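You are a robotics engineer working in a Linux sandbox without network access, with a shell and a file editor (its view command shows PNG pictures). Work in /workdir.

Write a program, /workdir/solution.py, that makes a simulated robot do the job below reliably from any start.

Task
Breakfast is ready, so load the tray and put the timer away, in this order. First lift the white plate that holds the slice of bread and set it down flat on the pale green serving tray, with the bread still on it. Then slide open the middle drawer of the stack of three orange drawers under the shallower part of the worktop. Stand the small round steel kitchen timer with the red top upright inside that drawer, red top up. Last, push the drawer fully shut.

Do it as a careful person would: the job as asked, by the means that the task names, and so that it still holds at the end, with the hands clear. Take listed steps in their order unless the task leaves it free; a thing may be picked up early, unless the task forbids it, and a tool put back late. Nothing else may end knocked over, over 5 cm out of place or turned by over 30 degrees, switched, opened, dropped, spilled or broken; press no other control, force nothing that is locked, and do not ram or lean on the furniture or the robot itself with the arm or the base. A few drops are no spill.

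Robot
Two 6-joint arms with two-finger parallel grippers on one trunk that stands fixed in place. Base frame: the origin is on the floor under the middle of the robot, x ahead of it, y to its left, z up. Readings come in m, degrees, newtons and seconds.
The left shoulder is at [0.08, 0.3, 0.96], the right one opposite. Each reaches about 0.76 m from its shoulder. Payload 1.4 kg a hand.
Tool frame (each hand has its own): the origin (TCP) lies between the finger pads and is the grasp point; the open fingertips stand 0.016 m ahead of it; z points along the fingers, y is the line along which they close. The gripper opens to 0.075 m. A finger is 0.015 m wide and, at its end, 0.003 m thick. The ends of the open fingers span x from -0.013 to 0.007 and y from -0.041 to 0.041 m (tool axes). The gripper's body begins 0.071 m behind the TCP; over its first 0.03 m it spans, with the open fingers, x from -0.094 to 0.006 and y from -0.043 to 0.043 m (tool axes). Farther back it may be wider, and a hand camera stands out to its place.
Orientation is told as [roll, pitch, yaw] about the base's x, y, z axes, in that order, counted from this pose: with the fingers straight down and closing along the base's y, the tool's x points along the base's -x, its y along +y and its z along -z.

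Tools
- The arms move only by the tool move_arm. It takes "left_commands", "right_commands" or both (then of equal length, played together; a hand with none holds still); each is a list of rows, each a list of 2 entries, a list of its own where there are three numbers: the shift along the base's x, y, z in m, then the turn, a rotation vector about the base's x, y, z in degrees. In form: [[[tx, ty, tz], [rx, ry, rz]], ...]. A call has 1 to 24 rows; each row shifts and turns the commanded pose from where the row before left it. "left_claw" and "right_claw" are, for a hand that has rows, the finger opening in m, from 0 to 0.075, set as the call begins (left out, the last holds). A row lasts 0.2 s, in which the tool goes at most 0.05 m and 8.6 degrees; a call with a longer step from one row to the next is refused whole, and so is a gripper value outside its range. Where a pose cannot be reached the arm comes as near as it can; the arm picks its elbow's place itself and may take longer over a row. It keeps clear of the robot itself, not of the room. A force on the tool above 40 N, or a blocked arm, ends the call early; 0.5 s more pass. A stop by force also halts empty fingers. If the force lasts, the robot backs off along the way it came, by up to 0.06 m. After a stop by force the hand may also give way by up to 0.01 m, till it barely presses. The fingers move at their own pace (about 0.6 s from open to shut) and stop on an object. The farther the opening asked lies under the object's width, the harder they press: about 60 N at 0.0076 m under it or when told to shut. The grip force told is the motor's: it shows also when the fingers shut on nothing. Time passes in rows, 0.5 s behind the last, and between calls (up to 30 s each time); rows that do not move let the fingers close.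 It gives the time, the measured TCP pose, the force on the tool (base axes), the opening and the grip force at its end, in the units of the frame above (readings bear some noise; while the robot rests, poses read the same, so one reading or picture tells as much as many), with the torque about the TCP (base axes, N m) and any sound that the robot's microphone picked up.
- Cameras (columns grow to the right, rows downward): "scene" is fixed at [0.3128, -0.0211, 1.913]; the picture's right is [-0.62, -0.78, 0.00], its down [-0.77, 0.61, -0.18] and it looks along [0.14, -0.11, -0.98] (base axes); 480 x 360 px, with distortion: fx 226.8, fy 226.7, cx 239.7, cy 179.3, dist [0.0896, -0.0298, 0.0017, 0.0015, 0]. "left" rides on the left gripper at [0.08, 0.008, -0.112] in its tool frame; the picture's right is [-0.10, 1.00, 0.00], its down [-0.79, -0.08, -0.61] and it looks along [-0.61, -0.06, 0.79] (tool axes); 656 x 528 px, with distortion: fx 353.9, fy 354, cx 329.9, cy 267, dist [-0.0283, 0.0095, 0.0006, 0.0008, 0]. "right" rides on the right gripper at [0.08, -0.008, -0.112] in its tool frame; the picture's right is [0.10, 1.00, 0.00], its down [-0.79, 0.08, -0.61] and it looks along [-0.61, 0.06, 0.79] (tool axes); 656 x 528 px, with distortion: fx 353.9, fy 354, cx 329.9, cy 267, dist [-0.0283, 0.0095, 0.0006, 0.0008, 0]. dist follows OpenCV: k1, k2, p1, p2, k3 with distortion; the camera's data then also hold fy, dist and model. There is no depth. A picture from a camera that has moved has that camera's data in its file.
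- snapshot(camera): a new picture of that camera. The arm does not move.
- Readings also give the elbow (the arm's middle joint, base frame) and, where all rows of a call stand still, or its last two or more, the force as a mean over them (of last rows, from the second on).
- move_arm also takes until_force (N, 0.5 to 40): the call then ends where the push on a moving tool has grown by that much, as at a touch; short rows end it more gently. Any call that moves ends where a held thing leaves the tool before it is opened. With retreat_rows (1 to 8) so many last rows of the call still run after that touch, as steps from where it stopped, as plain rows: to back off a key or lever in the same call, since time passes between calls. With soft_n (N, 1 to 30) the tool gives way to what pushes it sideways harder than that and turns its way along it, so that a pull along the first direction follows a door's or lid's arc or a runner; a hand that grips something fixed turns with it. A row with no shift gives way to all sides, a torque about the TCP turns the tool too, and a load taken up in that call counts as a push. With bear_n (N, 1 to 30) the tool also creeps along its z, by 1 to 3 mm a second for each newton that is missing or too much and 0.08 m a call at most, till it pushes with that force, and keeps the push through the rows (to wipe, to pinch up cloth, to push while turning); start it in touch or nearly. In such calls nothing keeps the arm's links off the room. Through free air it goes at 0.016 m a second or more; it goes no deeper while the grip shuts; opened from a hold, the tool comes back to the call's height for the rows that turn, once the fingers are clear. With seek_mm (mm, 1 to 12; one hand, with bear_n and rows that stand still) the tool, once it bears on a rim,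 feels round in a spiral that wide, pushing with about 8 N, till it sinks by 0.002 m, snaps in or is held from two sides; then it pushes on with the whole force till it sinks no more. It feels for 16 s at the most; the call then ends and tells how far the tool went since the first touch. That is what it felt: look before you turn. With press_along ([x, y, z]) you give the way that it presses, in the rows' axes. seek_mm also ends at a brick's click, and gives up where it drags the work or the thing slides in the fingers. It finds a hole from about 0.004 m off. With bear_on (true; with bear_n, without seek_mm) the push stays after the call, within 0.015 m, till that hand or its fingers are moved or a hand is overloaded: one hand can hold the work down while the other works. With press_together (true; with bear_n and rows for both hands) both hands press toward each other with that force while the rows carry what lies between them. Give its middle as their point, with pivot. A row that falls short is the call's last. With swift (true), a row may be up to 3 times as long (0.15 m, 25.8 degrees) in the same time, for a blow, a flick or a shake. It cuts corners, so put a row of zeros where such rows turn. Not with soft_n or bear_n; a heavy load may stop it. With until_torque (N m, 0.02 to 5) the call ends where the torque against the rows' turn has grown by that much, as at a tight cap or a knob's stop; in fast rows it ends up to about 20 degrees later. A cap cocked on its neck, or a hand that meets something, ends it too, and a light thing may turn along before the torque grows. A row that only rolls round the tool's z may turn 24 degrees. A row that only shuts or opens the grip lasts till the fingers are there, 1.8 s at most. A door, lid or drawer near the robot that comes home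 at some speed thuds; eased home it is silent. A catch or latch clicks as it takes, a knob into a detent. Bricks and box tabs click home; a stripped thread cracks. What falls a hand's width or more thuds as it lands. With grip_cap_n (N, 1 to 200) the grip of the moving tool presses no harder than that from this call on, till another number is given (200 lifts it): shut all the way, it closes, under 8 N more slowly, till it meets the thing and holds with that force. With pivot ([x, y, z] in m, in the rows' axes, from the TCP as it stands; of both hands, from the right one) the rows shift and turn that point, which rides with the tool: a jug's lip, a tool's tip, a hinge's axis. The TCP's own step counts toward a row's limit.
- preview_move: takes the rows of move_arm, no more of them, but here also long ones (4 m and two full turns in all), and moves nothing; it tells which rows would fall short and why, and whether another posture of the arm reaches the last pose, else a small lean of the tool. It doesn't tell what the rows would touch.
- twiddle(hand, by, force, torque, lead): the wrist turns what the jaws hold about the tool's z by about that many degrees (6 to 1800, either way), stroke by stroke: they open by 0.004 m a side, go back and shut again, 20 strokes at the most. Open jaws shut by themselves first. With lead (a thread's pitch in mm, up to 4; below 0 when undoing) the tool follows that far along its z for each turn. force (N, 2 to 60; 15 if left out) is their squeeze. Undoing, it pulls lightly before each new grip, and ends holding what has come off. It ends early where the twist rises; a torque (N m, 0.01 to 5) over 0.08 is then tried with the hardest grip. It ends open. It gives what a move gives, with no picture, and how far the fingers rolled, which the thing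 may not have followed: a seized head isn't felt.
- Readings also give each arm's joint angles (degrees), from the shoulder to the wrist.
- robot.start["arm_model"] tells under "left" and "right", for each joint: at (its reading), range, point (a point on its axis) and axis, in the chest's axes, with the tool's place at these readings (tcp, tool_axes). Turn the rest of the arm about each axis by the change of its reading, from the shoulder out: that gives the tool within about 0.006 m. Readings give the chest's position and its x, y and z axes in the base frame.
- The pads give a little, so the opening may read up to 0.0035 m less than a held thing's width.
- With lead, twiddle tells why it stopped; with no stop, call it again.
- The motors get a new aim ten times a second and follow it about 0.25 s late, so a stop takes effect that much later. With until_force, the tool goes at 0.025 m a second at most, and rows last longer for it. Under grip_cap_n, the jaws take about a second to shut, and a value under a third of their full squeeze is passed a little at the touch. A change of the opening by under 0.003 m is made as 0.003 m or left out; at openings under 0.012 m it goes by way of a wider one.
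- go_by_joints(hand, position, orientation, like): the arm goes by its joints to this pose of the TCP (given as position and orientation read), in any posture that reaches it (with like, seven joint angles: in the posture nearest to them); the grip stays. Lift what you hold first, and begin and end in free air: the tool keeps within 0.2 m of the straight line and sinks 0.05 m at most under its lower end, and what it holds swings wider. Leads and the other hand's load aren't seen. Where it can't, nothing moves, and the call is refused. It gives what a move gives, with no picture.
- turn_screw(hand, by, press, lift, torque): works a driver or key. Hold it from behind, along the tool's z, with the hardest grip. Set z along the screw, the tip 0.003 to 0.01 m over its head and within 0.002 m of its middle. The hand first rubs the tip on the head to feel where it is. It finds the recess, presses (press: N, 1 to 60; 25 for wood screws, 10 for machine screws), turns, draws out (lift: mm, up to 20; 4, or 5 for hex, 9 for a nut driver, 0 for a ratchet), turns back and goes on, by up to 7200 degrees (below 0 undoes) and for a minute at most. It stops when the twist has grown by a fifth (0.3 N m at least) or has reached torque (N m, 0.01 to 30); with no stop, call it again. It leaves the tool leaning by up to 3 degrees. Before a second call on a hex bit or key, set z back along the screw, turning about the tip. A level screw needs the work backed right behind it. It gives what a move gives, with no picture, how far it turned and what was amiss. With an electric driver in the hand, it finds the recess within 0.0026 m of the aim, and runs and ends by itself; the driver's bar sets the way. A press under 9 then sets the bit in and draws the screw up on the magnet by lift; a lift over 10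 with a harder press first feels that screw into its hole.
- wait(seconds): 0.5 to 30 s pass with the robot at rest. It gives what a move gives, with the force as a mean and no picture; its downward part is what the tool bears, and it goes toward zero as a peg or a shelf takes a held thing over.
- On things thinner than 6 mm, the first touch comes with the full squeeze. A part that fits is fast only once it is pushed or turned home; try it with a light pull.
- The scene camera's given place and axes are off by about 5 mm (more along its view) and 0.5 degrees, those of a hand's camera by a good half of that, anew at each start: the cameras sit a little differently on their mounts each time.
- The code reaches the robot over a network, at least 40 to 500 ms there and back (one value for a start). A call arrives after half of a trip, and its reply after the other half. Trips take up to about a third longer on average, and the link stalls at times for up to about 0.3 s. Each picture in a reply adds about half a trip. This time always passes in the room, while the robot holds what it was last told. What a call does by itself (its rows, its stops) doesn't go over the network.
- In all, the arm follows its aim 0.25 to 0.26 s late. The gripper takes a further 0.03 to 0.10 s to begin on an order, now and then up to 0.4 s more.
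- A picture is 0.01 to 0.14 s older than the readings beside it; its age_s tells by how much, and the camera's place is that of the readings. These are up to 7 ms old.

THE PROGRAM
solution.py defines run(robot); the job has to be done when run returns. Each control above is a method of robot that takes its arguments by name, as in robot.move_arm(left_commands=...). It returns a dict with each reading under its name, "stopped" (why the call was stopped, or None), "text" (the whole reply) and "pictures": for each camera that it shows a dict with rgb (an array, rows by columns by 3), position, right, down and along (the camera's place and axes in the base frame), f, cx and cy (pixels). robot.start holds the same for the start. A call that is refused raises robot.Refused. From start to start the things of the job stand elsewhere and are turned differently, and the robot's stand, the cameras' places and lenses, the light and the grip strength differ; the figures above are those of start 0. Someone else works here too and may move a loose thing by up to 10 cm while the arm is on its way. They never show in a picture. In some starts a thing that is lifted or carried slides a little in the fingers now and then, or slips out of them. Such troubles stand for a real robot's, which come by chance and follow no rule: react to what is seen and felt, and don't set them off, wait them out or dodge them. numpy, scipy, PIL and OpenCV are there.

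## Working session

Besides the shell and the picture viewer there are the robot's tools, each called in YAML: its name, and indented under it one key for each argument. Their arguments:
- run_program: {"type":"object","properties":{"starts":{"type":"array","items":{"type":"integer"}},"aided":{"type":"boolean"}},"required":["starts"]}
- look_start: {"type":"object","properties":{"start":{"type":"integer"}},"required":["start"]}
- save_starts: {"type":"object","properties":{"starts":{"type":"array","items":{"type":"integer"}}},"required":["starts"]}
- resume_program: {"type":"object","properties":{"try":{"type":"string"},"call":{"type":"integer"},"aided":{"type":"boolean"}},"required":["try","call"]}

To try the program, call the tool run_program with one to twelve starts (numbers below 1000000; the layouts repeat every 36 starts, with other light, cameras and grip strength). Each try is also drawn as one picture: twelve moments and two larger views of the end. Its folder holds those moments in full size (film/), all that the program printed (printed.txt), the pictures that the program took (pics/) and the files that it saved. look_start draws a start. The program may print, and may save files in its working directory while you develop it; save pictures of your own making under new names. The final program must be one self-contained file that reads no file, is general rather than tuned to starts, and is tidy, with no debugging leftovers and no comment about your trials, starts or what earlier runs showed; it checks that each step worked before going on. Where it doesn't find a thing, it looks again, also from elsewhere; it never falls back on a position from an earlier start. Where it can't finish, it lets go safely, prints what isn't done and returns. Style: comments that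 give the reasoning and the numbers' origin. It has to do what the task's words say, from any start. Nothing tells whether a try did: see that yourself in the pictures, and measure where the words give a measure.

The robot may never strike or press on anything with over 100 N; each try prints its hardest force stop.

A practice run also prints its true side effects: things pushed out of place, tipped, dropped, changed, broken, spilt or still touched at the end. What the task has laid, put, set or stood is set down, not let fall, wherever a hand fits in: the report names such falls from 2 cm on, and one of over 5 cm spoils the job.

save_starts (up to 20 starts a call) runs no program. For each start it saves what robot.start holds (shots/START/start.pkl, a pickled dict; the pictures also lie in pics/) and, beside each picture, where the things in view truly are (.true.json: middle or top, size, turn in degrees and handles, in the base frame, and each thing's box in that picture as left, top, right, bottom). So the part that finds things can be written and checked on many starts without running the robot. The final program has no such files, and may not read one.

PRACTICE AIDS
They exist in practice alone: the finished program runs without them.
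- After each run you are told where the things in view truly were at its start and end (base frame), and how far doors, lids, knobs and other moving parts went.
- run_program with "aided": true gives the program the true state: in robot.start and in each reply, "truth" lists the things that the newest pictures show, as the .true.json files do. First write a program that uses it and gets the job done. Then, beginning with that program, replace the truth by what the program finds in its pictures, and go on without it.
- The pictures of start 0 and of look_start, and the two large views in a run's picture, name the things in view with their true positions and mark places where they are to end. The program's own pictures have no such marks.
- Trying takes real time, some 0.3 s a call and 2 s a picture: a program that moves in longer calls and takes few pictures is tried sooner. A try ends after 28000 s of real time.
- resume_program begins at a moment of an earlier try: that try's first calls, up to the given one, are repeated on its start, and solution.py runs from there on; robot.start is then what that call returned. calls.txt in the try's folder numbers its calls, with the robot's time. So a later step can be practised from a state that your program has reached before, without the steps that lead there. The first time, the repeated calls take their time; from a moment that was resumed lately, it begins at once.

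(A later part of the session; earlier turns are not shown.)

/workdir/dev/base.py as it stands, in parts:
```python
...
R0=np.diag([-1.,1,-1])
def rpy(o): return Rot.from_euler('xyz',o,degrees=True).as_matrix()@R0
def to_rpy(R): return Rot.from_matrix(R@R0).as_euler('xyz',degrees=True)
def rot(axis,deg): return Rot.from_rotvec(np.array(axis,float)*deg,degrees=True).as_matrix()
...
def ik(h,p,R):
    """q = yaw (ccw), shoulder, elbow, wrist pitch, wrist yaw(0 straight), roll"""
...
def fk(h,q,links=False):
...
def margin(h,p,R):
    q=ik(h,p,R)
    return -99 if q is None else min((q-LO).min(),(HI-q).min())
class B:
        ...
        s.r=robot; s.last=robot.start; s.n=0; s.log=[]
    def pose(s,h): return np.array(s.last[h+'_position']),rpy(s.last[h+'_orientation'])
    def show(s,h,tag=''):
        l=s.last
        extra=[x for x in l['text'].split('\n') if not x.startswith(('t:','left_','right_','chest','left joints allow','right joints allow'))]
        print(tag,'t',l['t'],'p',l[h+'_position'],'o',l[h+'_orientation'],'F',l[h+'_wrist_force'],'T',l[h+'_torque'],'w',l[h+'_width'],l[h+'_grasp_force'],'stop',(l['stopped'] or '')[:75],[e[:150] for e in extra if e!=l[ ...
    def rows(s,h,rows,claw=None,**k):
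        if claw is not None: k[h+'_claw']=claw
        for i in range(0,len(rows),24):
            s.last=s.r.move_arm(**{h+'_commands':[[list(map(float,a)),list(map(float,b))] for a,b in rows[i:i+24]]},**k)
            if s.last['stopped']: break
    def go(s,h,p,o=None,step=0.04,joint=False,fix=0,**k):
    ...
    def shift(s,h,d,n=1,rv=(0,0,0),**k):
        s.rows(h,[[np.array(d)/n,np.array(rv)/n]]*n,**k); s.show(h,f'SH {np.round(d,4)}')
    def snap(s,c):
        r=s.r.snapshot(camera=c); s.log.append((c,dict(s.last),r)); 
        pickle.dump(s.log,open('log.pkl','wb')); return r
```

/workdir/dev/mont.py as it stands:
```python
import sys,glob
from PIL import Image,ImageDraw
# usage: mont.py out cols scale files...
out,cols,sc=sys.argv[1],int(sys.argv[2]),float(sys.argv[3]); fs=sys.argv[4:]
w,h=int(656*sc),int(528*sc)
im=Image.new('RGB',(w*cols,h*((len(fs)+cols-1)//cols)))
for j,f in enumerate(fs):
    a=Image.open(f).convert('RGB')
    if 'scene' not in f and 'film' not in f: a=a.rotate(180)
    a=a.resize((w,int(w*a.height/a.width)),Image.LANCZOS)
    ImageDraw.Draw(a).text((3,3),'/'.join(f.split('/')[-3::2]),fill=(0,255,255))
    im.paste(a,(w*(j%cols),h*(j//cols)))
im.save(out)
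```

View /workdir/pics/a.png

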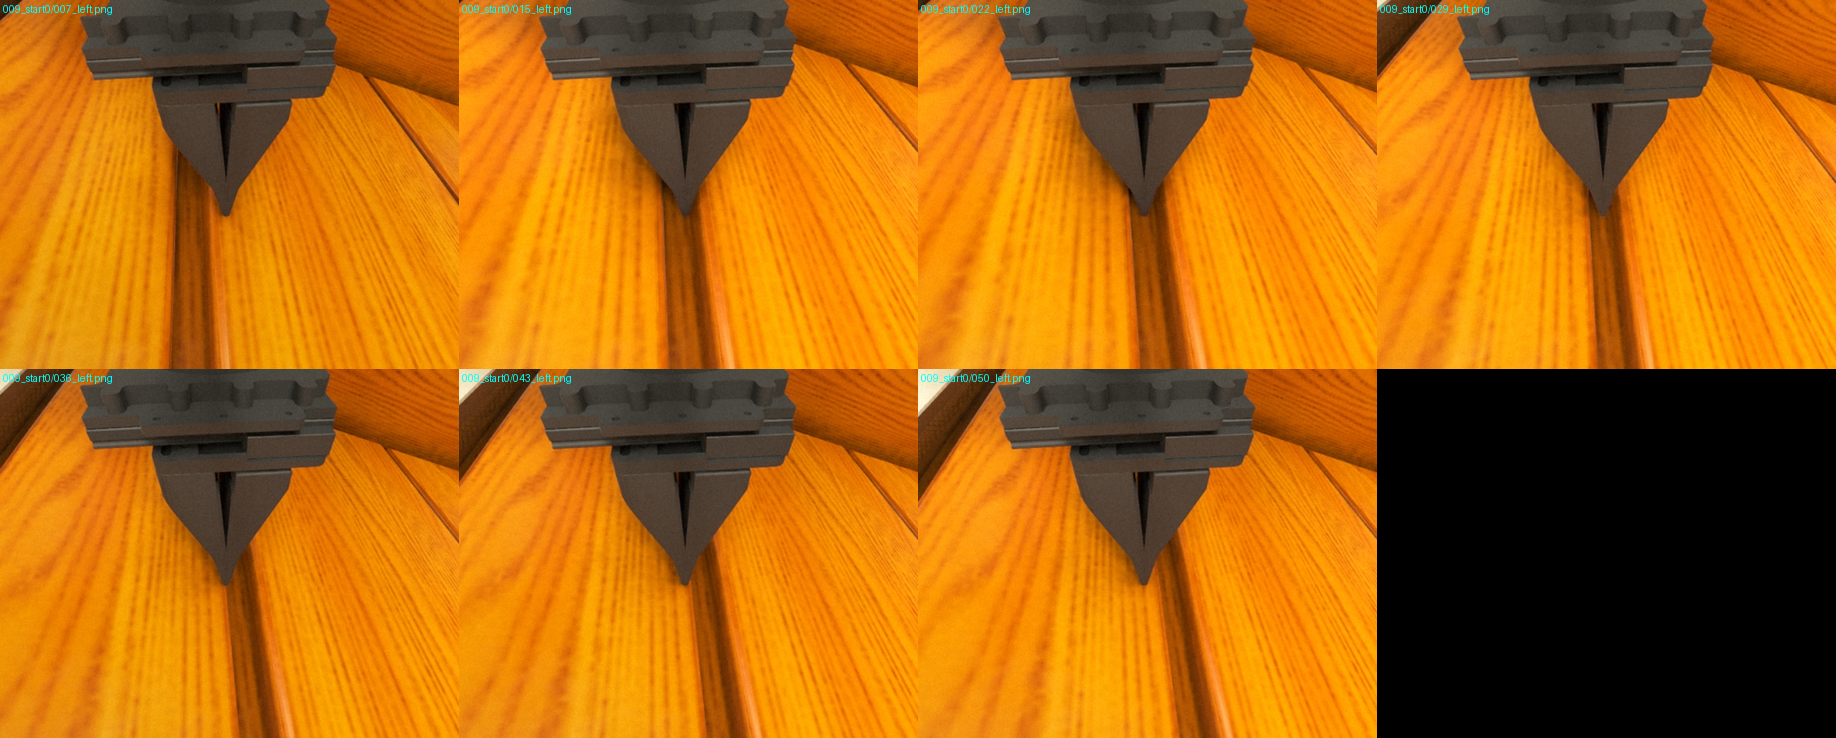

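```bash
cd /workdir; python3 - <<'E'
from PIL import Image,ImageDraw
import numpy as np,glob
fs=sorted(glob.glob('runs/009_start0/pics/*left.png'))[1:6]
im=Image.new('RGB',(400*5,700))
for i,f in enumerate(fs):
    a=Image.open(f).rotate(180).crop((283,220,363,360)).resize((400,700),Image.LANCZOS)
    a=Image.fromarray((255*(np.array(a)/255.)**0.6).astype('uint8'))
    im.paste(a,(400*i,0))
im.save('pics/a.png')
E
```

```text
(no output)
```

View /workdir/pics/a.png

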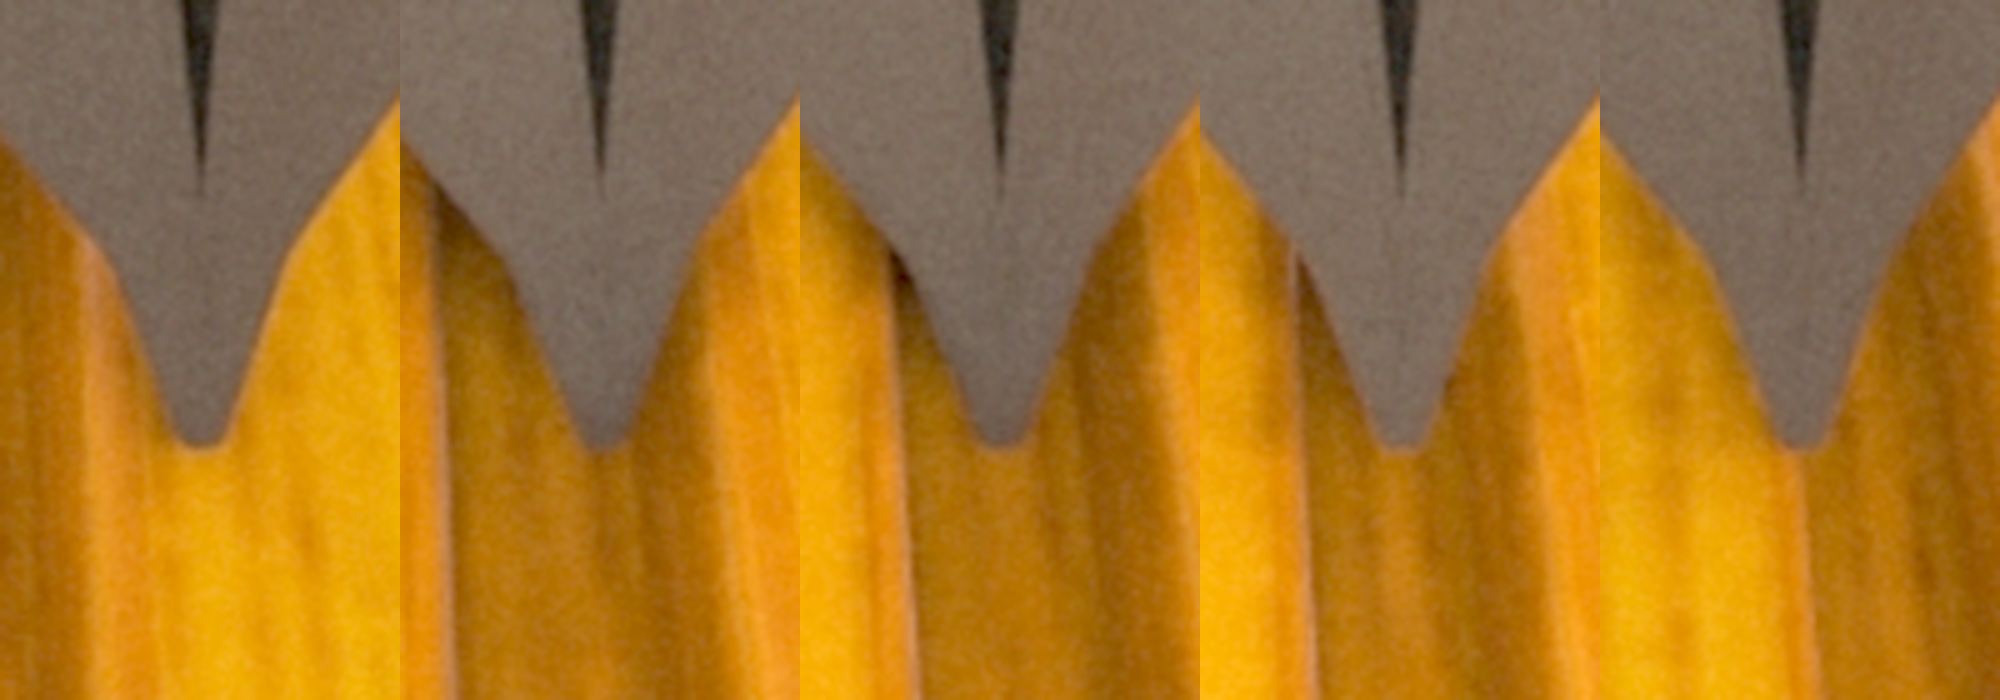

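```bash
cd /workdir/dev; cat > e3.py <<'E'
def run(robot):
    b=B(robot)
    L='left'
    X,Y,Z=np.eye(3)
    def O(tilt,spin,side=0): return rot(X,side)@rot(Y,-tilt)@rot(Z,spin)@R0
    def tip(): 
        p,Rr=b.pose(L); return (p+0.016*Rr[:,2]).round(4)
    def dr(): return [t['now'] for t in b.last['truth'] if t['name'] in('linen drawer','cutlery drawer')]
    R=O(70,-90)
    b.go(L,[0.58,0.25,0.72],R,claw=0.0,joint=True)
    R=O(78,-90)
    z=0.689
    b.go(L,[0.60,0.25,z],R)
    b.go(L,[0.62,0.25,z],R)
    b.go(L,[0.64,0.25,z],R)
    b.shift(L,[0.06,0,0],12,until_force=15); print('   TIP',tip())
    for i in range(4):
        b.shift(L,[-0.003,0,0]); 
        b.shift(L,[0,0,-0.04],10,until_force=12); print('   DOWN',tip(),dr())
        if i==0: b.snap(L)
        b.shift(L,[0,0,0.05],10,until_force=12); print('   UP',tip(),dr())
        if i==0: b.snap(L)
        b.shift(L,[0,0,-0.008],2)
    b.shift(L,[0.03,0,0],8,until_force=12); print('   TIP',tip())
    b.shift(L,[0,0,-0.04],10,until_force=12); print('   DOWN',tip(),dr())
    b.shift(L,[0,0,-0.015],3); print('   PRESS',tip(),dr())
    for i in range(5):
        b.shift(L,[-0.012,0,0],4); print('   PULL',tip(),dr())
    b.snap(L); b.snap('scene')
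E
cat base.py e3.py > ../solution.py
```

```text
(no output)
```

run_program:
  starts: [0]
  aided: true

```text
start 0: the program ran to its end; ended at 48 s after 33 calls; force stops 0; side effects: none; picture: runs/010_start0/film.png
truly, at the start (base frame, m): side plate middle [0.7, -0.21, 0.924], turned -90.0 degrees; serving tray top [0.69, -0.5, 0.917], turned 6.0 degrees; linen drawer middle [0.863, 0.192, 0.535], slid to 0.0 (shut 0.0, open 0.4); kitchen timer middle [0.545, -0.11, 0.931], turned -90.0 degrees; dial middle [0.545, -0.11, 0.962], turned to 0.0 degrees (shut 0.0, open 355.0); slice of bread middle [0.699, -0.21, 0.927]; utensil drawer middle [0.707, -0.333, 0.767], slid to 0.0 (shut 0.0, open 0.4); disposal switch middle [0.68, 0.483, 0.77], turned to -7.0 degrees (shut -7.0, open 7.0); serving tray middle [0.69, -0.5, 0.923], turned 5.0 degrees
truly, at the end (base frame, m): side plate middle [0.7, -0.21, 0.924], turned -90.0 degrees; serving tray top [0.69, -0.5, 0.917], turned 6.0 degrees; linen drawer middle [0.861, 0.192, 0.535], slid to 0.0014 (shut 0.0, open 0.4); kitchen timer middle [0.545, -0.11, 0.931], turned -90.0 degrees; disposal switch middle [0.68, 0.483, 0.77], turned to -7.0 degrees (shut -7.0, open 7.0); dial middle [0.545, -0.11, 0.962], turned to 0.0 degrees (shut 0.0, open 355.0); cutlery drawer middle [0.866, 0.192, 0.767], slid to -0.0 (shut 0.0, open 0.4); slice of bread middle [0.699, -0.21, 0.927]; utensil drawer middle [0.707, -0.333, 0.767], slid to 0.0 (shut 0.0, open 0.4); serving tray middle [0.69, -0.5, 0.923], turned 5.0 degrees; drying mat middle [0.962, 0.407, 0.916], its own corners [[0.758, 0.578, 0.918], [0.752, 0.267, 0.919], [1.148, 0.25, 0.918], [1.154, 0.561, 0.917]], 100% lying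 open
truly, parts that move: linen drawer slides from 0 (shut) to 400 (open) mm: 0 at the start, 0 to 1.4 on the way, 1.4 at the end; dial turns from 0 (shut) to 355 (open) degrees: 0 at the start, 0 to 0 on the way, 0 at the end; utensil drawer slides from 0 (shut) to 400 (open) mm: 0 at the start, 0 to 0 on the way, 0 at the end; disposal switch turns from -7 (shut) to 7 (open) degrees: -7 at the start, -7 to -7 on the way, -7 at the end; cutlery drawer slides from 0 (shut) to 400 (open) mm: 0 at the start, 0 to 0.2 on the way, -0 at the end
002]
SH [ 0.     0.    -0.008] t 29.0 p [0.6633, 0.2544, 0.705] o [74.0, 0.5, -89.5] F [-5.6, 0.3, 1.8] T [0.0, -0.05, -0.03] w 0.0 46.1 stop  []
SH [-0.003  0.     0.   ] t 29.8 p [0.663, 0.2534, 0.7054] o [74.0, 0.5, -89.5] F [0.9, 0.4, -1.1] T [0.06, 0.17, 0.03] w 0.0 46.1 stop  []
SH [ 0.    0.   -0.04] t 32.5 p [0.6719, 0.2522, 0.691] o [78.1, -0.4, -89.4] F [-4.3, 0.3, 4.6] T [-0.04, 0.07, 0.01] w 0.0 46.0 stop  []
   DOWN [0.6876 0.2523 0.6877] [0.0001, -0.0]
SH [0.   0.   0.05] t 34.8 p [0.6646, 0.2528, 0.7033] o [76.2, 0.0, -89.6] F [-2.5, 0.3, 1.5] T [0.06, 0.06, 0.02] w 0.0 46.2 stop stopped in row 8 (left hand): the force on the tool changed by as much as w []
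   UP [0.6801 0.2529 0.6995] [0.0002, -0.0]
SH [ 0.     0.    -0.008] t 35.9 p [0.6663, 0.2526, 0.6993] o [76.5, 0.0, -89.6] F [-4.4, 0.3, 4.7] T [-0.03, 0.06, 0.02] w 0.0 46.0 stop  []
SH [0.03 0.   0.  ] t 38.0 p [0.6832, 0.251, 0.6954] o [76.2, 0.1, -89.2] F [0.9, -1.4, 0.0] T [0.01, 0.04, 0.1] w 0.0 45.9 stop stopped in row 8 (left hand): the force on the tool changed by as much as w []
   TIP [0.6987 0.2512 0.6916]
SH [ 0.    0.   -0.04] t 39.3 p [0.6828, 0.2512, 0.6946] o [76.9, -0.1, -89.4] F [5.0, -1.0, -4.6] T [-0.01, -0.08, 0.01] w 0.0 46.2 stop stopped in row 3 (left hand): the force on the tool changed by as much as w []
   DOWN [0.6984 0.2514 0.691 ] [0.0002, -0.0]
SH [ 0.     0.    -0.015] t 40.5 p [0.6835, 0.2518, 0.6925] o [78.5, -0.2, -88.7] F [-9.5, 1.1, 9.2] T [-0.02, 0.04, -0.07] w 0.0 45.8 stop  []
   PRESS [0.6992 0.2521 0.6893] [0.0002, -0.0]
SH [-0.012  0.     0.   ] t 42.0 p [0.6756, 0.2522, 0.6874] o [78.0, -0.1, -89.2] F [2.9, -0.7, -3.4] T [0.0, 0.05, 0.07] w 0.0 46.6 stop  []
   PULL [0.6912 0.2524 0.6841] [0.0003, -0.0]
SH [-0.012  0.     0.   ] t 43.4 p [0.6641, 0.2535, 0.6872] o [78.4, -0.1, -89.4] F [7.0, -1.9, -5.9] T [0.08, -0.05, 0.02] w 0.0 45.4 stop  []
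   PULL [0.6798 0.2537 0.684 ] [0.0011, -0.0]
SH [-0.012  0.     0.   ] t 44.9 p [0.6444, 0.2551, 0.6703] o [75.3, 0.5, -89.6] F [2.9, 0.3, -3.7] T [0.06, 0.08, -0.02] w 0.0 45.6 stop  []
   PULL [0.6599 0.2552 0.6662] [0.0014, -0.0]
SH [-0.012  0.     0.   ] t 46.3 p [0.6321, 0.2546, 0.6701] o [75.2, 0.4, -89.8] F [2.5, 0.9, -4.5] T [0.09, 0.14, -0.03] w 0.0 46.4 stop  []
   PULL [0.6476 0.2547 0.666 ] [0.0014, -0.0]
SH [-0.012  0.     0.   ] t 47.7 p [0.6205, 0.2547, 0.67] o [75.3, 0.4, -89.8] F [2.6, -0.7, -4.5] T [0.05, 0.11, -0.05] w 0.0 46.1 stop  []
   PULL [0.636  0.2548 0.6659] [0.0014, -0.0]
```

```bash
cd /workdir; d=$(ls -d runs/* | tail -1); echo $d; grep "^   " $d/printed.txt | cut -c1-200;  python3 dev/mont.py pics/a.png 3 1 $(ls $d/pics/*left.png | sed -n '2,8p')
```

```text
runs/010_start0
   TIP [0.6985 0.2516 0.6878]
   DOWN [0.6973 0.2516 0.6846] [0.0001, 0.0]
   UP [0.6843 0.2533 0.6991] [0.0001, 0.0]
   DOWN [0.6943 0.2509 0.6876] [0.0001, -0.0]
   UP [0.688  0.2526 0.6962] [0.0002, -0.0]
   DOWN [0.6907 0.2523 0.6842] [0.0001, -0.0]
   UP [0.6786 0.2542 0.7014] [0.0001, 0.0002]
   DOWN [0.6876 0.2523 0.6877] [0.0001, -0.0]
   UP [0.6801 0.2529 0.6995] [0.0002, -0.0]
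   TIP [0.6987 0.2512 0.6916]
   DOWN [0.6984 0.2514 0.691 ] [0.0002, -0.0]
   PRESS [0.6992 0.2521 0.6893] [0.0002, -0.0]
   PULL [0.6912 0.2524 0.6841] [0.0003, -0.0]
   PULL [0.6798 0.2537 0.684 ] [0.0011, -0.0]
   PULL [0.6599 0.2552 0.6662] [0.0014, -0.0]
   PULL [0.6476 0.2547 0.666 ] [0.0014, -0.0]
   PULL [0.636  0.2548 0.6659] [0.0014, -0.0]
```

View /workdir/pics/a.png

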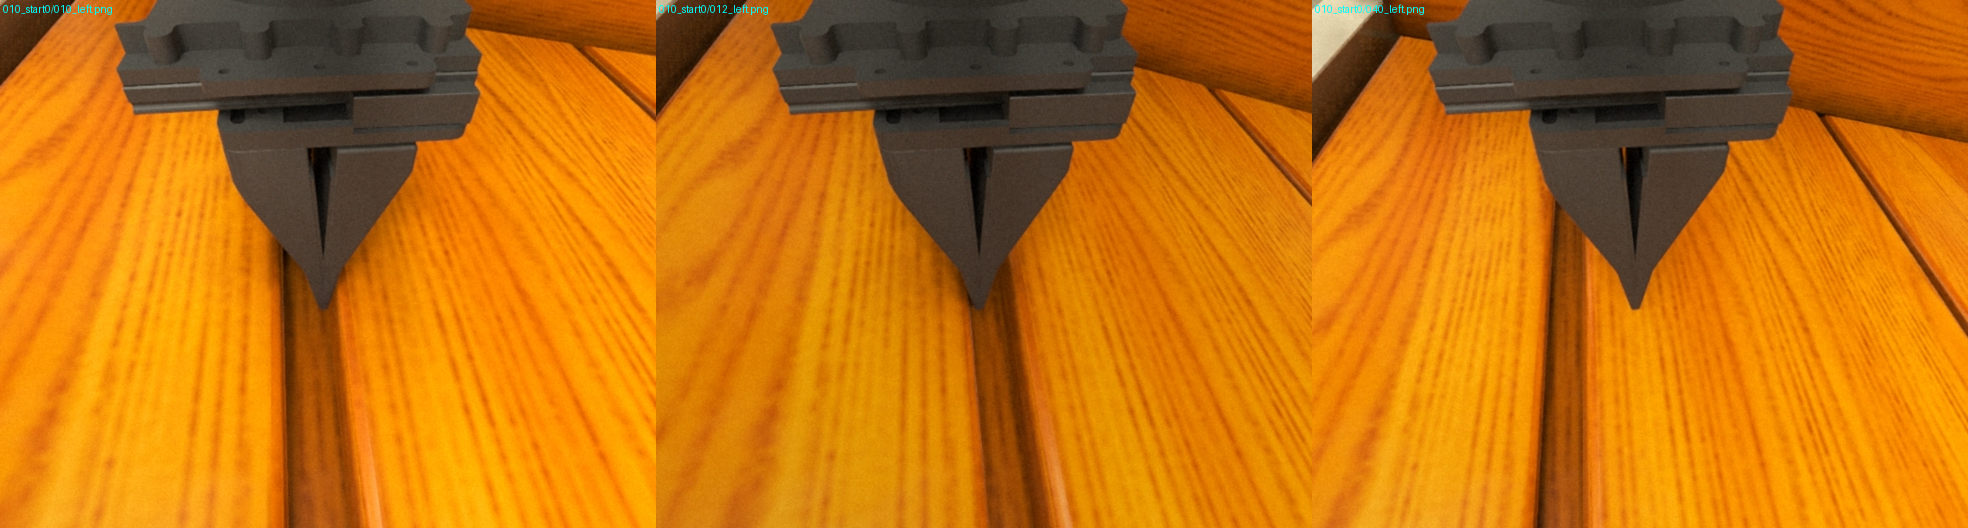

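```bash
cd /workdir/dev; cat > e3.py <<'E'
def run(robot):
    b=B(robot)
    L='left'
    X,Y,Z=np.eye(3)
    def O(tilt,spin,side=0): return rot(X,side)@rot(Y,-tilt)@rot(Z,spin)@R0
    def tip(): 
        p,Rr=b.pose(L); return (p+0.016*Rr[:,2]).round(4)
    def dr(): return [t['now'] for t in b.last['truth'] if t['name'] in('linen drawer','cutlery drawer')]
    R=O(70,-90)
    b.go(L,[0.58,0.25,0.72],R,claw=0.0,joint=True)
    R=O(65,-90)
    z=0.692
    b.go(L,[0.60,0.25,z],R)
    b.go(L,[0.62,0.25,z],R)
    b.go(L,[0.64,0.25,z],R)
    b.shift(L,[0.06,0,0],12,until_force=15); print('   TIP',tip())
    b.shift(L,[-0.002,0,0],10,bear_n=15,press_along=[0,0,-1],bear_on=True); print('   PRESS',tip(),dr())
    b.snap(L)
    for i in range(6):
        b.shift(L,[-0.012,0,0],6,bear_n=15,press_along=[0,0,-1],bear_on=True); print('   PULL',tip(),dr())
    b.snap(L); b.snap('scene')
E
cat base.py e3.py > ../solution.py
```

```text
(no output)
```

run_program:
  starts: [0]
  aided: true

```text
start 0: the program ran to its end; ended at 24 s after 15 calls; force stops 1, the hardest at 40 N; side effects: linen drawer is still touched; picture: runs/011_start0/film.png
truly, at the start (base frame, m): side plate middle [0.7, -0.21, 0.924], turned -90.0 degrees; serving tray top [0.69, -0.5, 0.917], turned 6.0 degrees; linen drawer middle [0.863, 0.192, 0.535], slid to 0.0 (shut 0.0, open 0.4); kitchen timer middle [0.545, -0.11, 0.931], turned -90.0 degrees; dial middle [0.545, -0.11, 0.962], turned to 0.0 degrees (shut 0.0, open 355.0); slice of bread middle [0.699, -0.21, 0.927]; utensil drawer middle [0.707, -0.333, 0.767], slid to 0.0 (shut 0.0, open 0.4); disposal switch middle [0.68, 0.483, 0.77], turned to -7.0 degrees (shut -7.0, open 7.0); serving tray middle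 [0.69, -0.5, 0.923], turned 5.0 degrees
truly, at the end (base frame, m): side plate middle [0.7, -0.21, 0.924], turned -90.0 degrees; serving tray top [0.69, -0.5, 0.917], turned 6.0 degrees; linen drawer middle [0.862, 0.192, 0.535], slid to 0.0003 (shut 0.0, open 0.4); kitchen timer middle [0.545, -0.11, 0.931], turned -90.0 degrees; cutlery drawer middle [0.865, 0.192, 0.767], slid to 0.0001 (shut 0.0, open 0.4); disposal switch middle [0.68, 0.483, 0.77], turned to -7.0 degrees (shut -7.0, open 7.0); dial middle [0.545, -0.11, 0.962], turned to 0.0 degrees (shut 0.0, open 355.0); slice of bread middle [0.699, -0.21, 0.927]; utensil drawer middle [0.707, -0.333, 0.767], slid to 0.0 (shut 0.0, open 0.4); serving tray middle [0.69, -0.5, 0.923], turned 5.0 degrees; drying mat middle [0.962, 0.407, 0.916], its own corners [[0.758, 0.578, 0.918], [0.752, 0.267, 0.919], [1.148, 0.25, 0.918], [1.154, 0.561, 0.917]], 100% lying open
truly, parts that move: linen drawer slides from 0 (shut) to 400 (open) mm: 0 at the start, 0 to 1.9 on the way, 0.3 at the end; dial turns from 0 (shut) to 355 (open) degrees: 0 at the start, 0 to 0 on the way, 0 at the end; utensil drawer slides from 0 (shut) to 400 (open) mm: 0 at the start, 0 to 0 on the way, 0 at the end; disposal switch turns from -7 (shut) to 7 (open) degrees: -7 at the start, -7 to -7 on the way, -7 at the end; cutlery drawer slides from 0 (shut) to 400 (open) mm: 0 at the start, 0 to 0.1 on the way, 0.1 at the end
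] F [1.6, 0.7, 0.1] T [-0.04, 0.05, -0.05] w 0.0 46.1 stop  []
GO left [0.6   0.25  0.692] [ 65.  -0. -90.] t 4.8 p [0.5975, 0.2486, 0.6943] o [65.5, 0.4, -89.9] F [-3.0, 1.2, 1.1] T [-0.09, -0.11, 0.01] w 0.0 45.8 stop  []
GO left [0.62  0.25  0.692] [ 65.  -0. -90.] t 5.6 p [0.6204, 0.2491, 0.6931] o [65.3, 0.1, -89.9] F [0.0, -0.5, -1.1] T [-0.07, -0.14, 0.05] w 0.0 46.5 stop  []
GO left [0.64  0.25  0.692] [ 65.  -0. -90.] t 6.5 p [0.6405, 0.2502, 0.6913] o [64.9, 0.0, -90.2] F [-1.5, 0.4, -0.2] T [-0.07, -0.15, 0.08] w 0.0 45.7 stop  []
SH [0.06 0.   0.  ] t 9.1 p [0.6815, 0.2497, 0.6916] o [64.9, 0.4, -89.8] F [-3.8, 0.4, 3.1] T [0.08, -0.04, 0.06] w 0.0 0.0 stop stopped in row 10 (left hand): the force on the tool passed its limit at 40 ['stops so far: 1, the hardest at 40 N']
   TIP [0.696  0.2498 0.6848]
SH [-0.002  0.     0.   ] t 11.8 p [0.6831, 0.249, 0.6878] o [70.9, 0.8, -86.7] F [-25.6, -0.7, 15.6] T [-0.11, -0.2, -0.15] w 0.0002 1.1 stop  ['stops so far: 1, the hardest at 40 N']
   PRESS [0.6982 0.2499 0.6826] [0.0019, -0.0]
SH [-0.012  0.     0.   ] t 13.9 p [0.6826, 0.2489, 0.6867] o [73.8, 0.4, -86.7] F [-15.8, -0.5, 12.6] T [-0.01, -0.21, 0.13] w 0.0 0.0 stop  ['stops so far: 1, the hardest at 40 N']
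   PULL [0.6979 0.2498 0.6822] [0.0017, -0.0]
SH [-0.012  0.     0.   ] t 15.7 p [0.6826, 0.2488, 0.6854] o [77.1, -0.5, -87.3] F [-10.1, 0.5, 12.8] T [0.02, -0.16, 0.14] w 0.0 0.0 stop  ['stops so far: 1, the hardest at 40 N']
   PULL [0.6982 0.2495 0.6818] [0.0012, -0.0]
SH [-0.012  0.     0.   ] t 17.6 p [0.6826, 0.2486, 0.6848] o [80.1, -0.9, -87.8] F [-7.3, -0.2, 12.3] T [-0.03, 0.11, 0.16] w 0.0 0.0 stop  ['stops so far: 1, the hardest at 40 N']
   PULL [0.6984 0.2492 0.682 ] [0.0008, -0.0]
SH [-0.012  0.     0.   ] t 19.9 p [0.6827, 0.2472, 0.6916] o [84.6, -1.4, -88.2] F [1.5, -0.5, -1.2] T [0.06, -0.14, 0.04] w 0.0 0.2 stop stopped in row 6 (left hand): the arm was blocked (hand on something outsid ['stops so far: 2, the hardest at 40 N']
   PULL [0.6986 0.2477 0.6901] [0.0006, 0.0001]
SH [-0.012  0.     0.   ] t 21.8 p [0.6819, 0.2457, 0.688] o [88.9, -2.5, -88.5] F [-4.7, 1.6, 7.9] T [-0.01, 0.09, -0.03] w 0.0 0.0 stop  ['stops so far: 2, the hardest at 40 N']
   PULL [0.6979 0.2461 0.6877] [0.0005, 0.0001]
SH [-0.012  0.     0.   ] t 23.6 p [0.6814, 0.2454, 0.6876] o [93.8, -3.2, -88.6] F [-0.5, 0.8, 8.5] T [0.0, 0.06, 0.03] w 0.0 0.0 stop  ['stops so far: 2, the hardest at 40 N']
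   PULL [0.6974 0.2458 0.6887] [0.0003, 0.0001]
```

```bash
cd /workdir; d=$(ls -d runs/* | tail -1); echo $d; python3 dev/mont.py pics/a.png 3 1 $(ls $d/pics/*left.png | sed -n '2,8p') $(ls $d/pics/*scene.png | tail -1)
```

```text
runs/011_start0
```

View /workdir/pics/a.png

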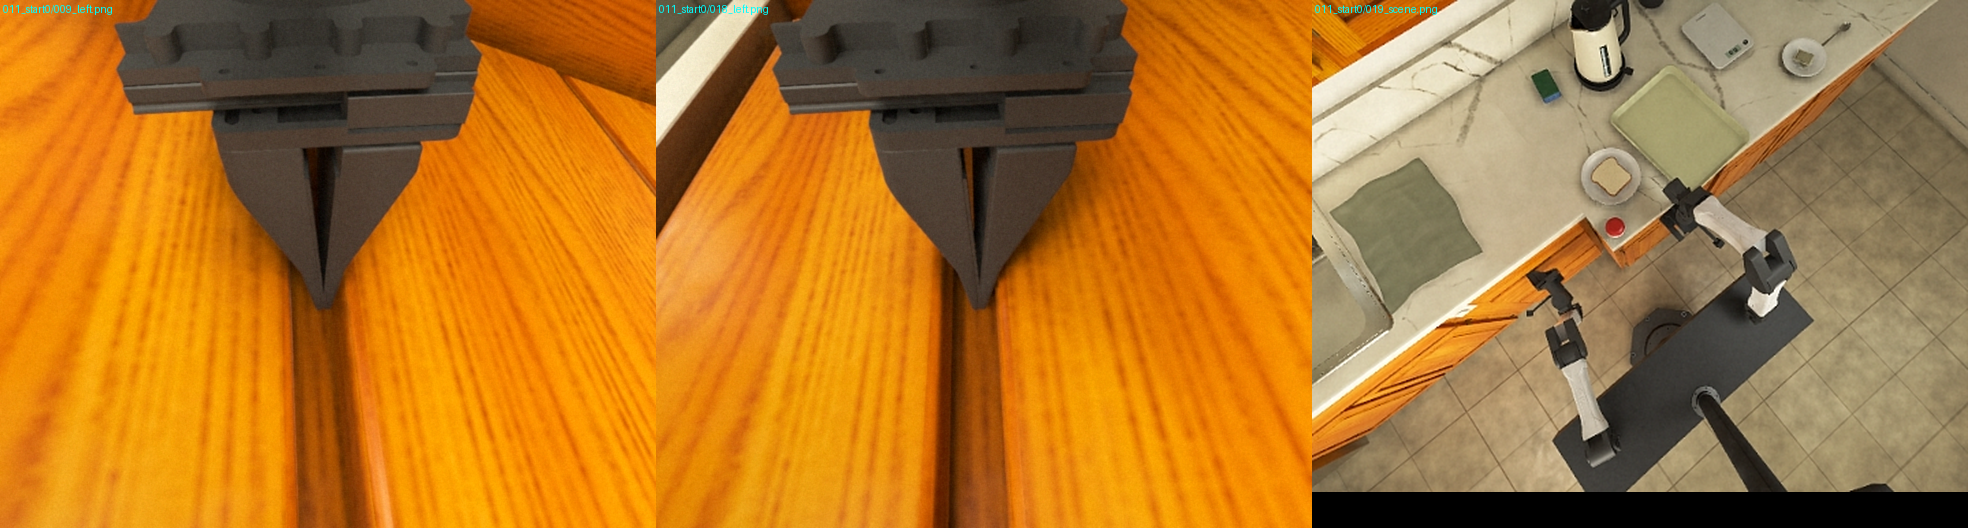

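```bash
cd /workdir/dev; cat > e4.py <<'E'
def run(robot):
    b=B(robot); rng=np.random.default_rng(1)
    X,Y,Z=np.eye(3)
    def O(tilt,spin,side=0): return rot(X,side)@rot(Y,-tilt)@rot(Z,spin)@R0
    data=[]
    b.go('right',[0.28,-0.3,1.0],O(20,0))
    for h,c,Rc in [('left',[0.42,0.35,0.75],O(40,-60)),('right',[0.42,-0.3,1.15],O(60,60))]:
        b.go(h,c,Rc,joint=True)
        b.last=robot.go_by_joints(hand=h,position=list(c),orientation=list(to_rpy(Rc))); b.show(h)
        p,R=np.array(c),Rc
        data.append((h,p,R,{k:v for k,v in b.last.items() if k not in('truth','pictures')}))
        for i in range(50):
            sc=[1,0.3,0.1][i%3]
            p2=np.clip(p+rng.uniform(-0.06,0.06,3)*sc,np.array(c)-0.06,np.array(c)+0.06)
            R2=Rot.from_rotvec(rng.uniform(-10,10,3),degrees=True).as_matrix()@Rc if i%3==0 else R
            if margin(h,p2,R2)<5: continue
            rv=Rot.from_matrix(R2@R.T).as_rotvec(degrees=True)
            b.rows(h,[[(p2-p)/4,rv/4]]*4); p,R=p2,R2
            data.append((h,p,R,{k:v for k,v in b.last.items() if k not in('truth','pictures')}))
    pickle.dump(data,open('data.pkl','wb'))
E
cat base.py e4.py > ../solution.py
```

```text
(no output)
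```

run_program:
  starts: [0,2,5]
  aided: true

```text
start 0: the program ran to its end; ended at 154 s after 105 calls; force stops 0; side effects: none; picture: runs/012_start0/film.png
truly, at the start (base frame, m): side plate middle [0.7, -0.21, 0.924], turned -90.0 degrees; serving tray top [0.69, -0.5, 0.917], turned 6.0 degrees; linen drawer middle [0.863, 0.192, 0.535], slid to 0.0 (shut 0.0, open 0.4); kitchen timer middle [0.545, -0.11, 0.931], turned -90.0 degrees; dial middle [0.545, -0.11, 0.962], turned to 0.0 degrees (shut 0.0, open 355.0); slice of bread middle [0.699, -0.21, 0.927]; utensil drawer middle [0.707, -0.333, 0.767], slid to 0.0 (shut 0.0, open 0.4); disposal switch middle [0.68, 0.483, 0.77], turned to -7.0 degrees (shut -7.0, open 7.0); serving tray middle [0.69, -0.5, 0.923], turned 5.0 degrees
truly, at the end (base frame, m): side plate middle [0.7, -0.21, 0.924], turned -90.0 degrees; serving tray top [0.69, -0.5, 0.917], turned 6.0 degrees; linen drawer middle [0.863, 0.192, 0.535], slid to 0.0 (shut 0.0, open 0.4); kitchen timer middle [0.545, -0.11, 0.931], turned -90.0 degrees; disposal switch middle [0.68, 0.483, 0.77], turned to -7.0 degrees (shut -7.0, open 7.0); dial middle [0.545, -0.11, 0.962], turned to 0.0 degrees (shut 0.0, open 355.0); slice of bread middle [0.699, -0.21, 0.927]; serving tray middle [0.69, -0.5, 0.923], turned 5.0 degrees
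truly, parts that move: linen drawer slides from 0 (shut) to 400 (open) mm: 0 at the start, 0 to 0 on the way, 0 at the end; dial turns from 0 (shut) to 355 (open) degrees: 0 at the start, 0 to 0 on the way, 0 at the end; utensil drawer slides from 0 (shut) to 400 (open) mm: 0 at the start, 0 to 0 on the way, 0 at the end; disposal switch turns from -7 (shut) to 7 (open) degrees: -7 at the start, -7 to -7 on the way, -7 at the end; cutlery drawer slides from 0 (shut) to 400 (open) mm: 0 at the start, 0 to 0 on the way, 0 at the end
GO right [ 0.28 -0.3   1.  ] [  0. -20.   0.] t 1.7 p [0.2827, -0.3022, 1.0011] o [-0.2, -20.9, -0.1] F [3.1, -0.1, 2.4] T [0.0, -0.05, 0.02] w 0.075 0.0 stop  []
GO left [0.42 0.35 0.75] [ 36. -19. -66.] t 4.3 p [0.4226, 0.3498, 0.7523] o [36.6, -19.0, -66.2] F [-0.1, -0.4, 3.2] T [-0.02, 0.08, 0.06] w 0.075 0.1 stop  []
 t 5.2 p [0.4226, 0.3498, 0.7524] o [36.6, -19.0, -66.2] F [1.5, -0.4, -1.7] T [-0.01, -0.04, 0.05] w 0.075 0.1 stop  []
GO right [ 0.42 -0.3   1.15] [-56. -26.  74.] t 80.8 p [0.4167, -0.2995, 1.144] o [-54.7, -25.3, 72.9] F [-3.1, -2.1, -5.0] T [0.05, 0.08, -0.03] w 0.075 0.1 stop  []
 t 81.7 p [0.4191, -0.2995, 1.1464] o [-55.4, -25.7, 73.6] F [1.3, 2.4, -0.3] T [-0.01, 0.09, -0.05] w 0.075 0.1 stop  []

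start 2: the program ran to its end; ended at 149 s after 105 calls; force stops 0; side effects: none; picture: runs/012_start2/film.png
truly, at the start (base frame, m): side plate middle [0.75, -0.06, 0.924], turned -90.0 degrees; serving tray top [0.775, -0.344, 0.917], turned -1.0 degrees; linen drawer middle [0.913, 0.342, 0.535], slid to 0.0 (shut 0.0, open 0.4); kitchen timer middle [0.595, 0.04, 0.931], turned -90.0 degrees; dial middle [0.595, 0.04, 0.962], turned to 0.0 degrees (shut 0.0, open 355.0); serving tray middle [0.775, -0.344, 0.923], turned -2.0 degrees; utensil drawer middle [0.757, -0.183, 0.767], slid to 0.0 (shut 0.0, open 0.4); slice of bread middle [0.749, -0.06, 0.927]
truly, at the end (base frame, m): side plate middle [0.75, -0.06, 0.924], turned -90.0 degrees; serving tray top [0.775, -0.344, 0.917], turned -1.0 degrees; linen drawer middle [0.913, 0.342, 0.535], slid to 0.0 (shut 0.0, open 0.4); kitchen timer middle [0.595, 0.04, 0.931], turned -90.0 degrees; serving tray middle [0.775, -0.344, 0.923], turned -2.0 degrees; disposal switch middle [0.73, 0.633, 0.77], turned to -7.0 degrees (shut -7.0, open 7.0); dial middle [0.595, 0.04, 0.962], turned to 0.0 degrees (shut 0.0, open 355.0); slice of bread middle [0.749, -0.06, 0.927]
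truly, parts that move: linen drawer slides from 0 (shut) to 400 (open) mm: 0 at the start, 0 to 0 on the way, 0 at the end; dial turns from 0 (shut) to 355 (open) degrees: 0 at the start, 0 to 0 on the way, 0 at the end; utensil drawer slides from 0 (shut) to 400 (open) mm: 0 at the start, 0 to 0 on the way, 0 at the end; disposal switch turns from -7 (shut) to 7 (open) degrees: -7 at the start, -7 to -7 on the way, -7 at the end; cutlery drawer slides from 0 (shut) to 400 (open) mm: 0 at the start, 0 to 0 on the way, 0 at the end
GO right [ 0.28 -0.3   1.  ] [  0. -20.   0.] t 1.7 p [0.2838, -0.3002, 0.9989] o [0.1, -20.3, 0.0] F [2.5, 2.3, 2.5] T [-0.07, -0.02, -0.06] w 0.0751 0.1 stop  []
GO left [0.42 0.35 0.75] [ 36. -19. -66.] t 4.5 p [0.4225, 0.3497, 0.7514] o [36.3, -18.8, -66.1] F [-0.4, -2.2, 3.0] T [0.03, 0.08, 0.06] w 0.0751 0.0 stop  []
 t 5.3 p [0.4221, 0.3497, 0.7513] o [36.3, -18.8, -66.1] F [1.6, -1.5, 1.3] T [-0.01, 0.06, 0.06] w 0.0751 0.0 stop  []
GO right [ 0.42 -0.3   1.15] [-56. -26.  74.] t 78.2 p [0.417, -0.3004, 1.1463] o [-55.4, -25.4, 73.3] F [-3.6, -2.0, -5.1] T [0.05, -0.01, 0.0] w 0.0751 0.2 stop  []
 t 79.0 p [0.4182, -0.3004, 1.1476] o [-55.7, -25.6, 73.4] F [-0.2, 0.0, 0.5] T [0.08, 0.1, -0.01] w 0.0751 0.1 stop  []

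start 5: the program ran to its end; ended at 146 s after 105 calls; force stops 0; side effects: none; picture: runs/012_start5/film.png
truly, at the start (base frame, m): side plate middle [0.75, -0.06, 0.924], turned -90.0 degrees; serving tray top [0.75, -0.387, 0.917], turned 8.0 degrees; linen drawer middle [0.913, 0.342, 0.535], slid to 0.0 (shut 0.0, open 0.4); kitchen timer middle [0.595, 0.04, 0.931], turned -90.0 degrees; dial middle [0.595, 0.04, 0.962], turned to 0.0 degrees (shut 0.0, open 355.0); serving tray middle [0.75, -0.387, 0.923], turned 7.0 degrees; utensil drawer middle [0.757, -0.183, 0.767], slid to 0.0 (shut 0.0, open 0.4); slice of bread middle [0.749, -0.06, 0.927]
truly, at the end (base frame, m): side plate middle [0.75, -0.06, 0.924], turned -90.0 degrees; serving tray top [0.75, -0.387, 0.917], turned 8.0 degrees; linen drawer middle [0.913, 0.342, 0.535], slid to 0.0 (shut 0.0, open 0.4); kitchen timer middle [0.595, 0.04, 0.931], turned -90.0 degrees; serving tray middle [0.75, -0.387, 0.923], turned 7.0 degrees; disposal switch middle [0.73, 0.633, 0.77], turned to -7.0 degrees (shut -7.0, open 7.0); dial middle [0.595, 0.04, 0.962], turned to 0.0 degrees (shut 0.0, open 355.0); slice of bread middle [0.749, -0.06, 0.927]
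truly, parts that move: linen drawer slides from 0 (shut) to 400 (open) mm: 0 at the start, 0 to 0 on the way, 0 at the end; dial turns from 0 (shut) to 355 (open) degrees: 0 at the start, 0 to 0 on the way, 0 at the end; utensil drawer slides from 0 (shut) to 400 (open) mm: 0 at the start, 0 to 0 on the way, 0 at the end; disposal switch turns from -7 (shut) to 7 (open) degrees: -7 at the start, -7 to -7 on the way, -7 at the end; cutlery drawer slides from 0 (shut) to 400 (open) mm: 0 at the start, 0 to 0 on the way, 0 at the end
GO right [ 0.28 -0.3   1.  ] [  0. -20.   0.] t 1.6 p [0.2821, -0.2994, 1.0007] o [0.2, -20.5, 0.2] F [2.2, -0.4, 1.7] T [0.03, -0.09, -0.01] w 0.075 0.0 stop  []
GO left [0.42 0.35 0.75] [ 36. -19. -66.] t 4.2 p [0.4229, 0.348, 0.7532] o [36.5, -18.9, -66.4] F [1.0, 0.1, 4.3] T [-0.09, 0.06, 0.0] w 0.075 0.2 stop  []
 t 5.0 p [0.4223, 0.3478, 0.7528] o [36.4, -18.9, -66.3] F [1.2, -0.7, 1.9] T [-0.03, 0.04, 0.01] w 0.075 0.1 stop  []
GO right [ 0.42 -0.3   1.15] [-56. -26.  74.] t 76.3 p [0.4188, -0.3011, 1.1432] o [-55.4, -25.9, 73.0] F [0.4, -0.7, 0.4] T [0.06, 0.14, 0.02] w 0.075 0.0 stop  []
 t 77.1 p [0.4192, -0.3008, 1.1453] o [-55.8, -25.6, 73.4] F [-2.1, -1.0, -2.9] T [0.06, -0.01, -0.02] w 0.075 0.0 stop  []
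```

```bash
cd /workdir/dev; cat > an4.py <<'E'
from base import *
import matplotlib; matplotlib.use('Agg'); import matplotlib.pyplot as plt
np.set_printoptions(precision=2,suppress=True,linewidth=150)
def jac(h,q):
    p,R=fk(h,q); J=np.zeros((6,6))
    for j in range(6):
        d=np.zeros(6); d[j]=1e-3; p2,R2=fk(h,q+d)
        J[:3,j]=(p2-p)/np.radians(1e-3); J[3:,j]=Rot.from_matrix(R2@R.T).as_rotvec()/np.radians(1e-3)
    return J
fig,ax=plt.subplots(4,6,figsize=(20,11))
for s in (0,2,5):
  D=pickle.load(open(f'../runs/012_start{s}/data.pkl','rb'))
  for ih,h in enumerate(('left','right')):
    E=[];T=[];Q=[]
    for hh,p,R,l in D:
        if hh!=h: continue
        qc=ik(h,p,R); qm=ik(h,np.array(l[h+'_position']),rpy(l[h+'_orientation']))
        w=np.r_[l[h+'_wrist_force'],l[h+'_torque']]
        E.append(qm-qc); T.append(jac(h,qm).T@w); Q.append(qc)
    E,T,Q=map(np.array,(E,T,Q))
    print(s,h,'mean',E.mean(0),'sd',E.std(0),'K',np.array([np.polyfit(np.radians(E[:,j]),T[:,j],1)[0] for j in range(6)]),'Tsd',T.std(0))
    for j in range(6):
        ax[ih,j].plot(E[:,j],T[:,j],'.'); ax[2+ih,j].plot(np.clip(np.diff(Q[:,j]),-6,6),E[1:,j],'.')
plt.tight_layout(); plt.savefig('../pics/a.png',dpi=80)
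E
python3 an4.py
```

```text
Traceback (most recent call last):
  File "/workdir/dev/an4.py", line 2, in <module>
    import matplotlib; matplotlib.use('Agg'); import matplotlib.pyplot as plt
    ^^^^^^^^^^^^^^^^^
ModuleNotFoundError: No module named 'matplotlib'
```

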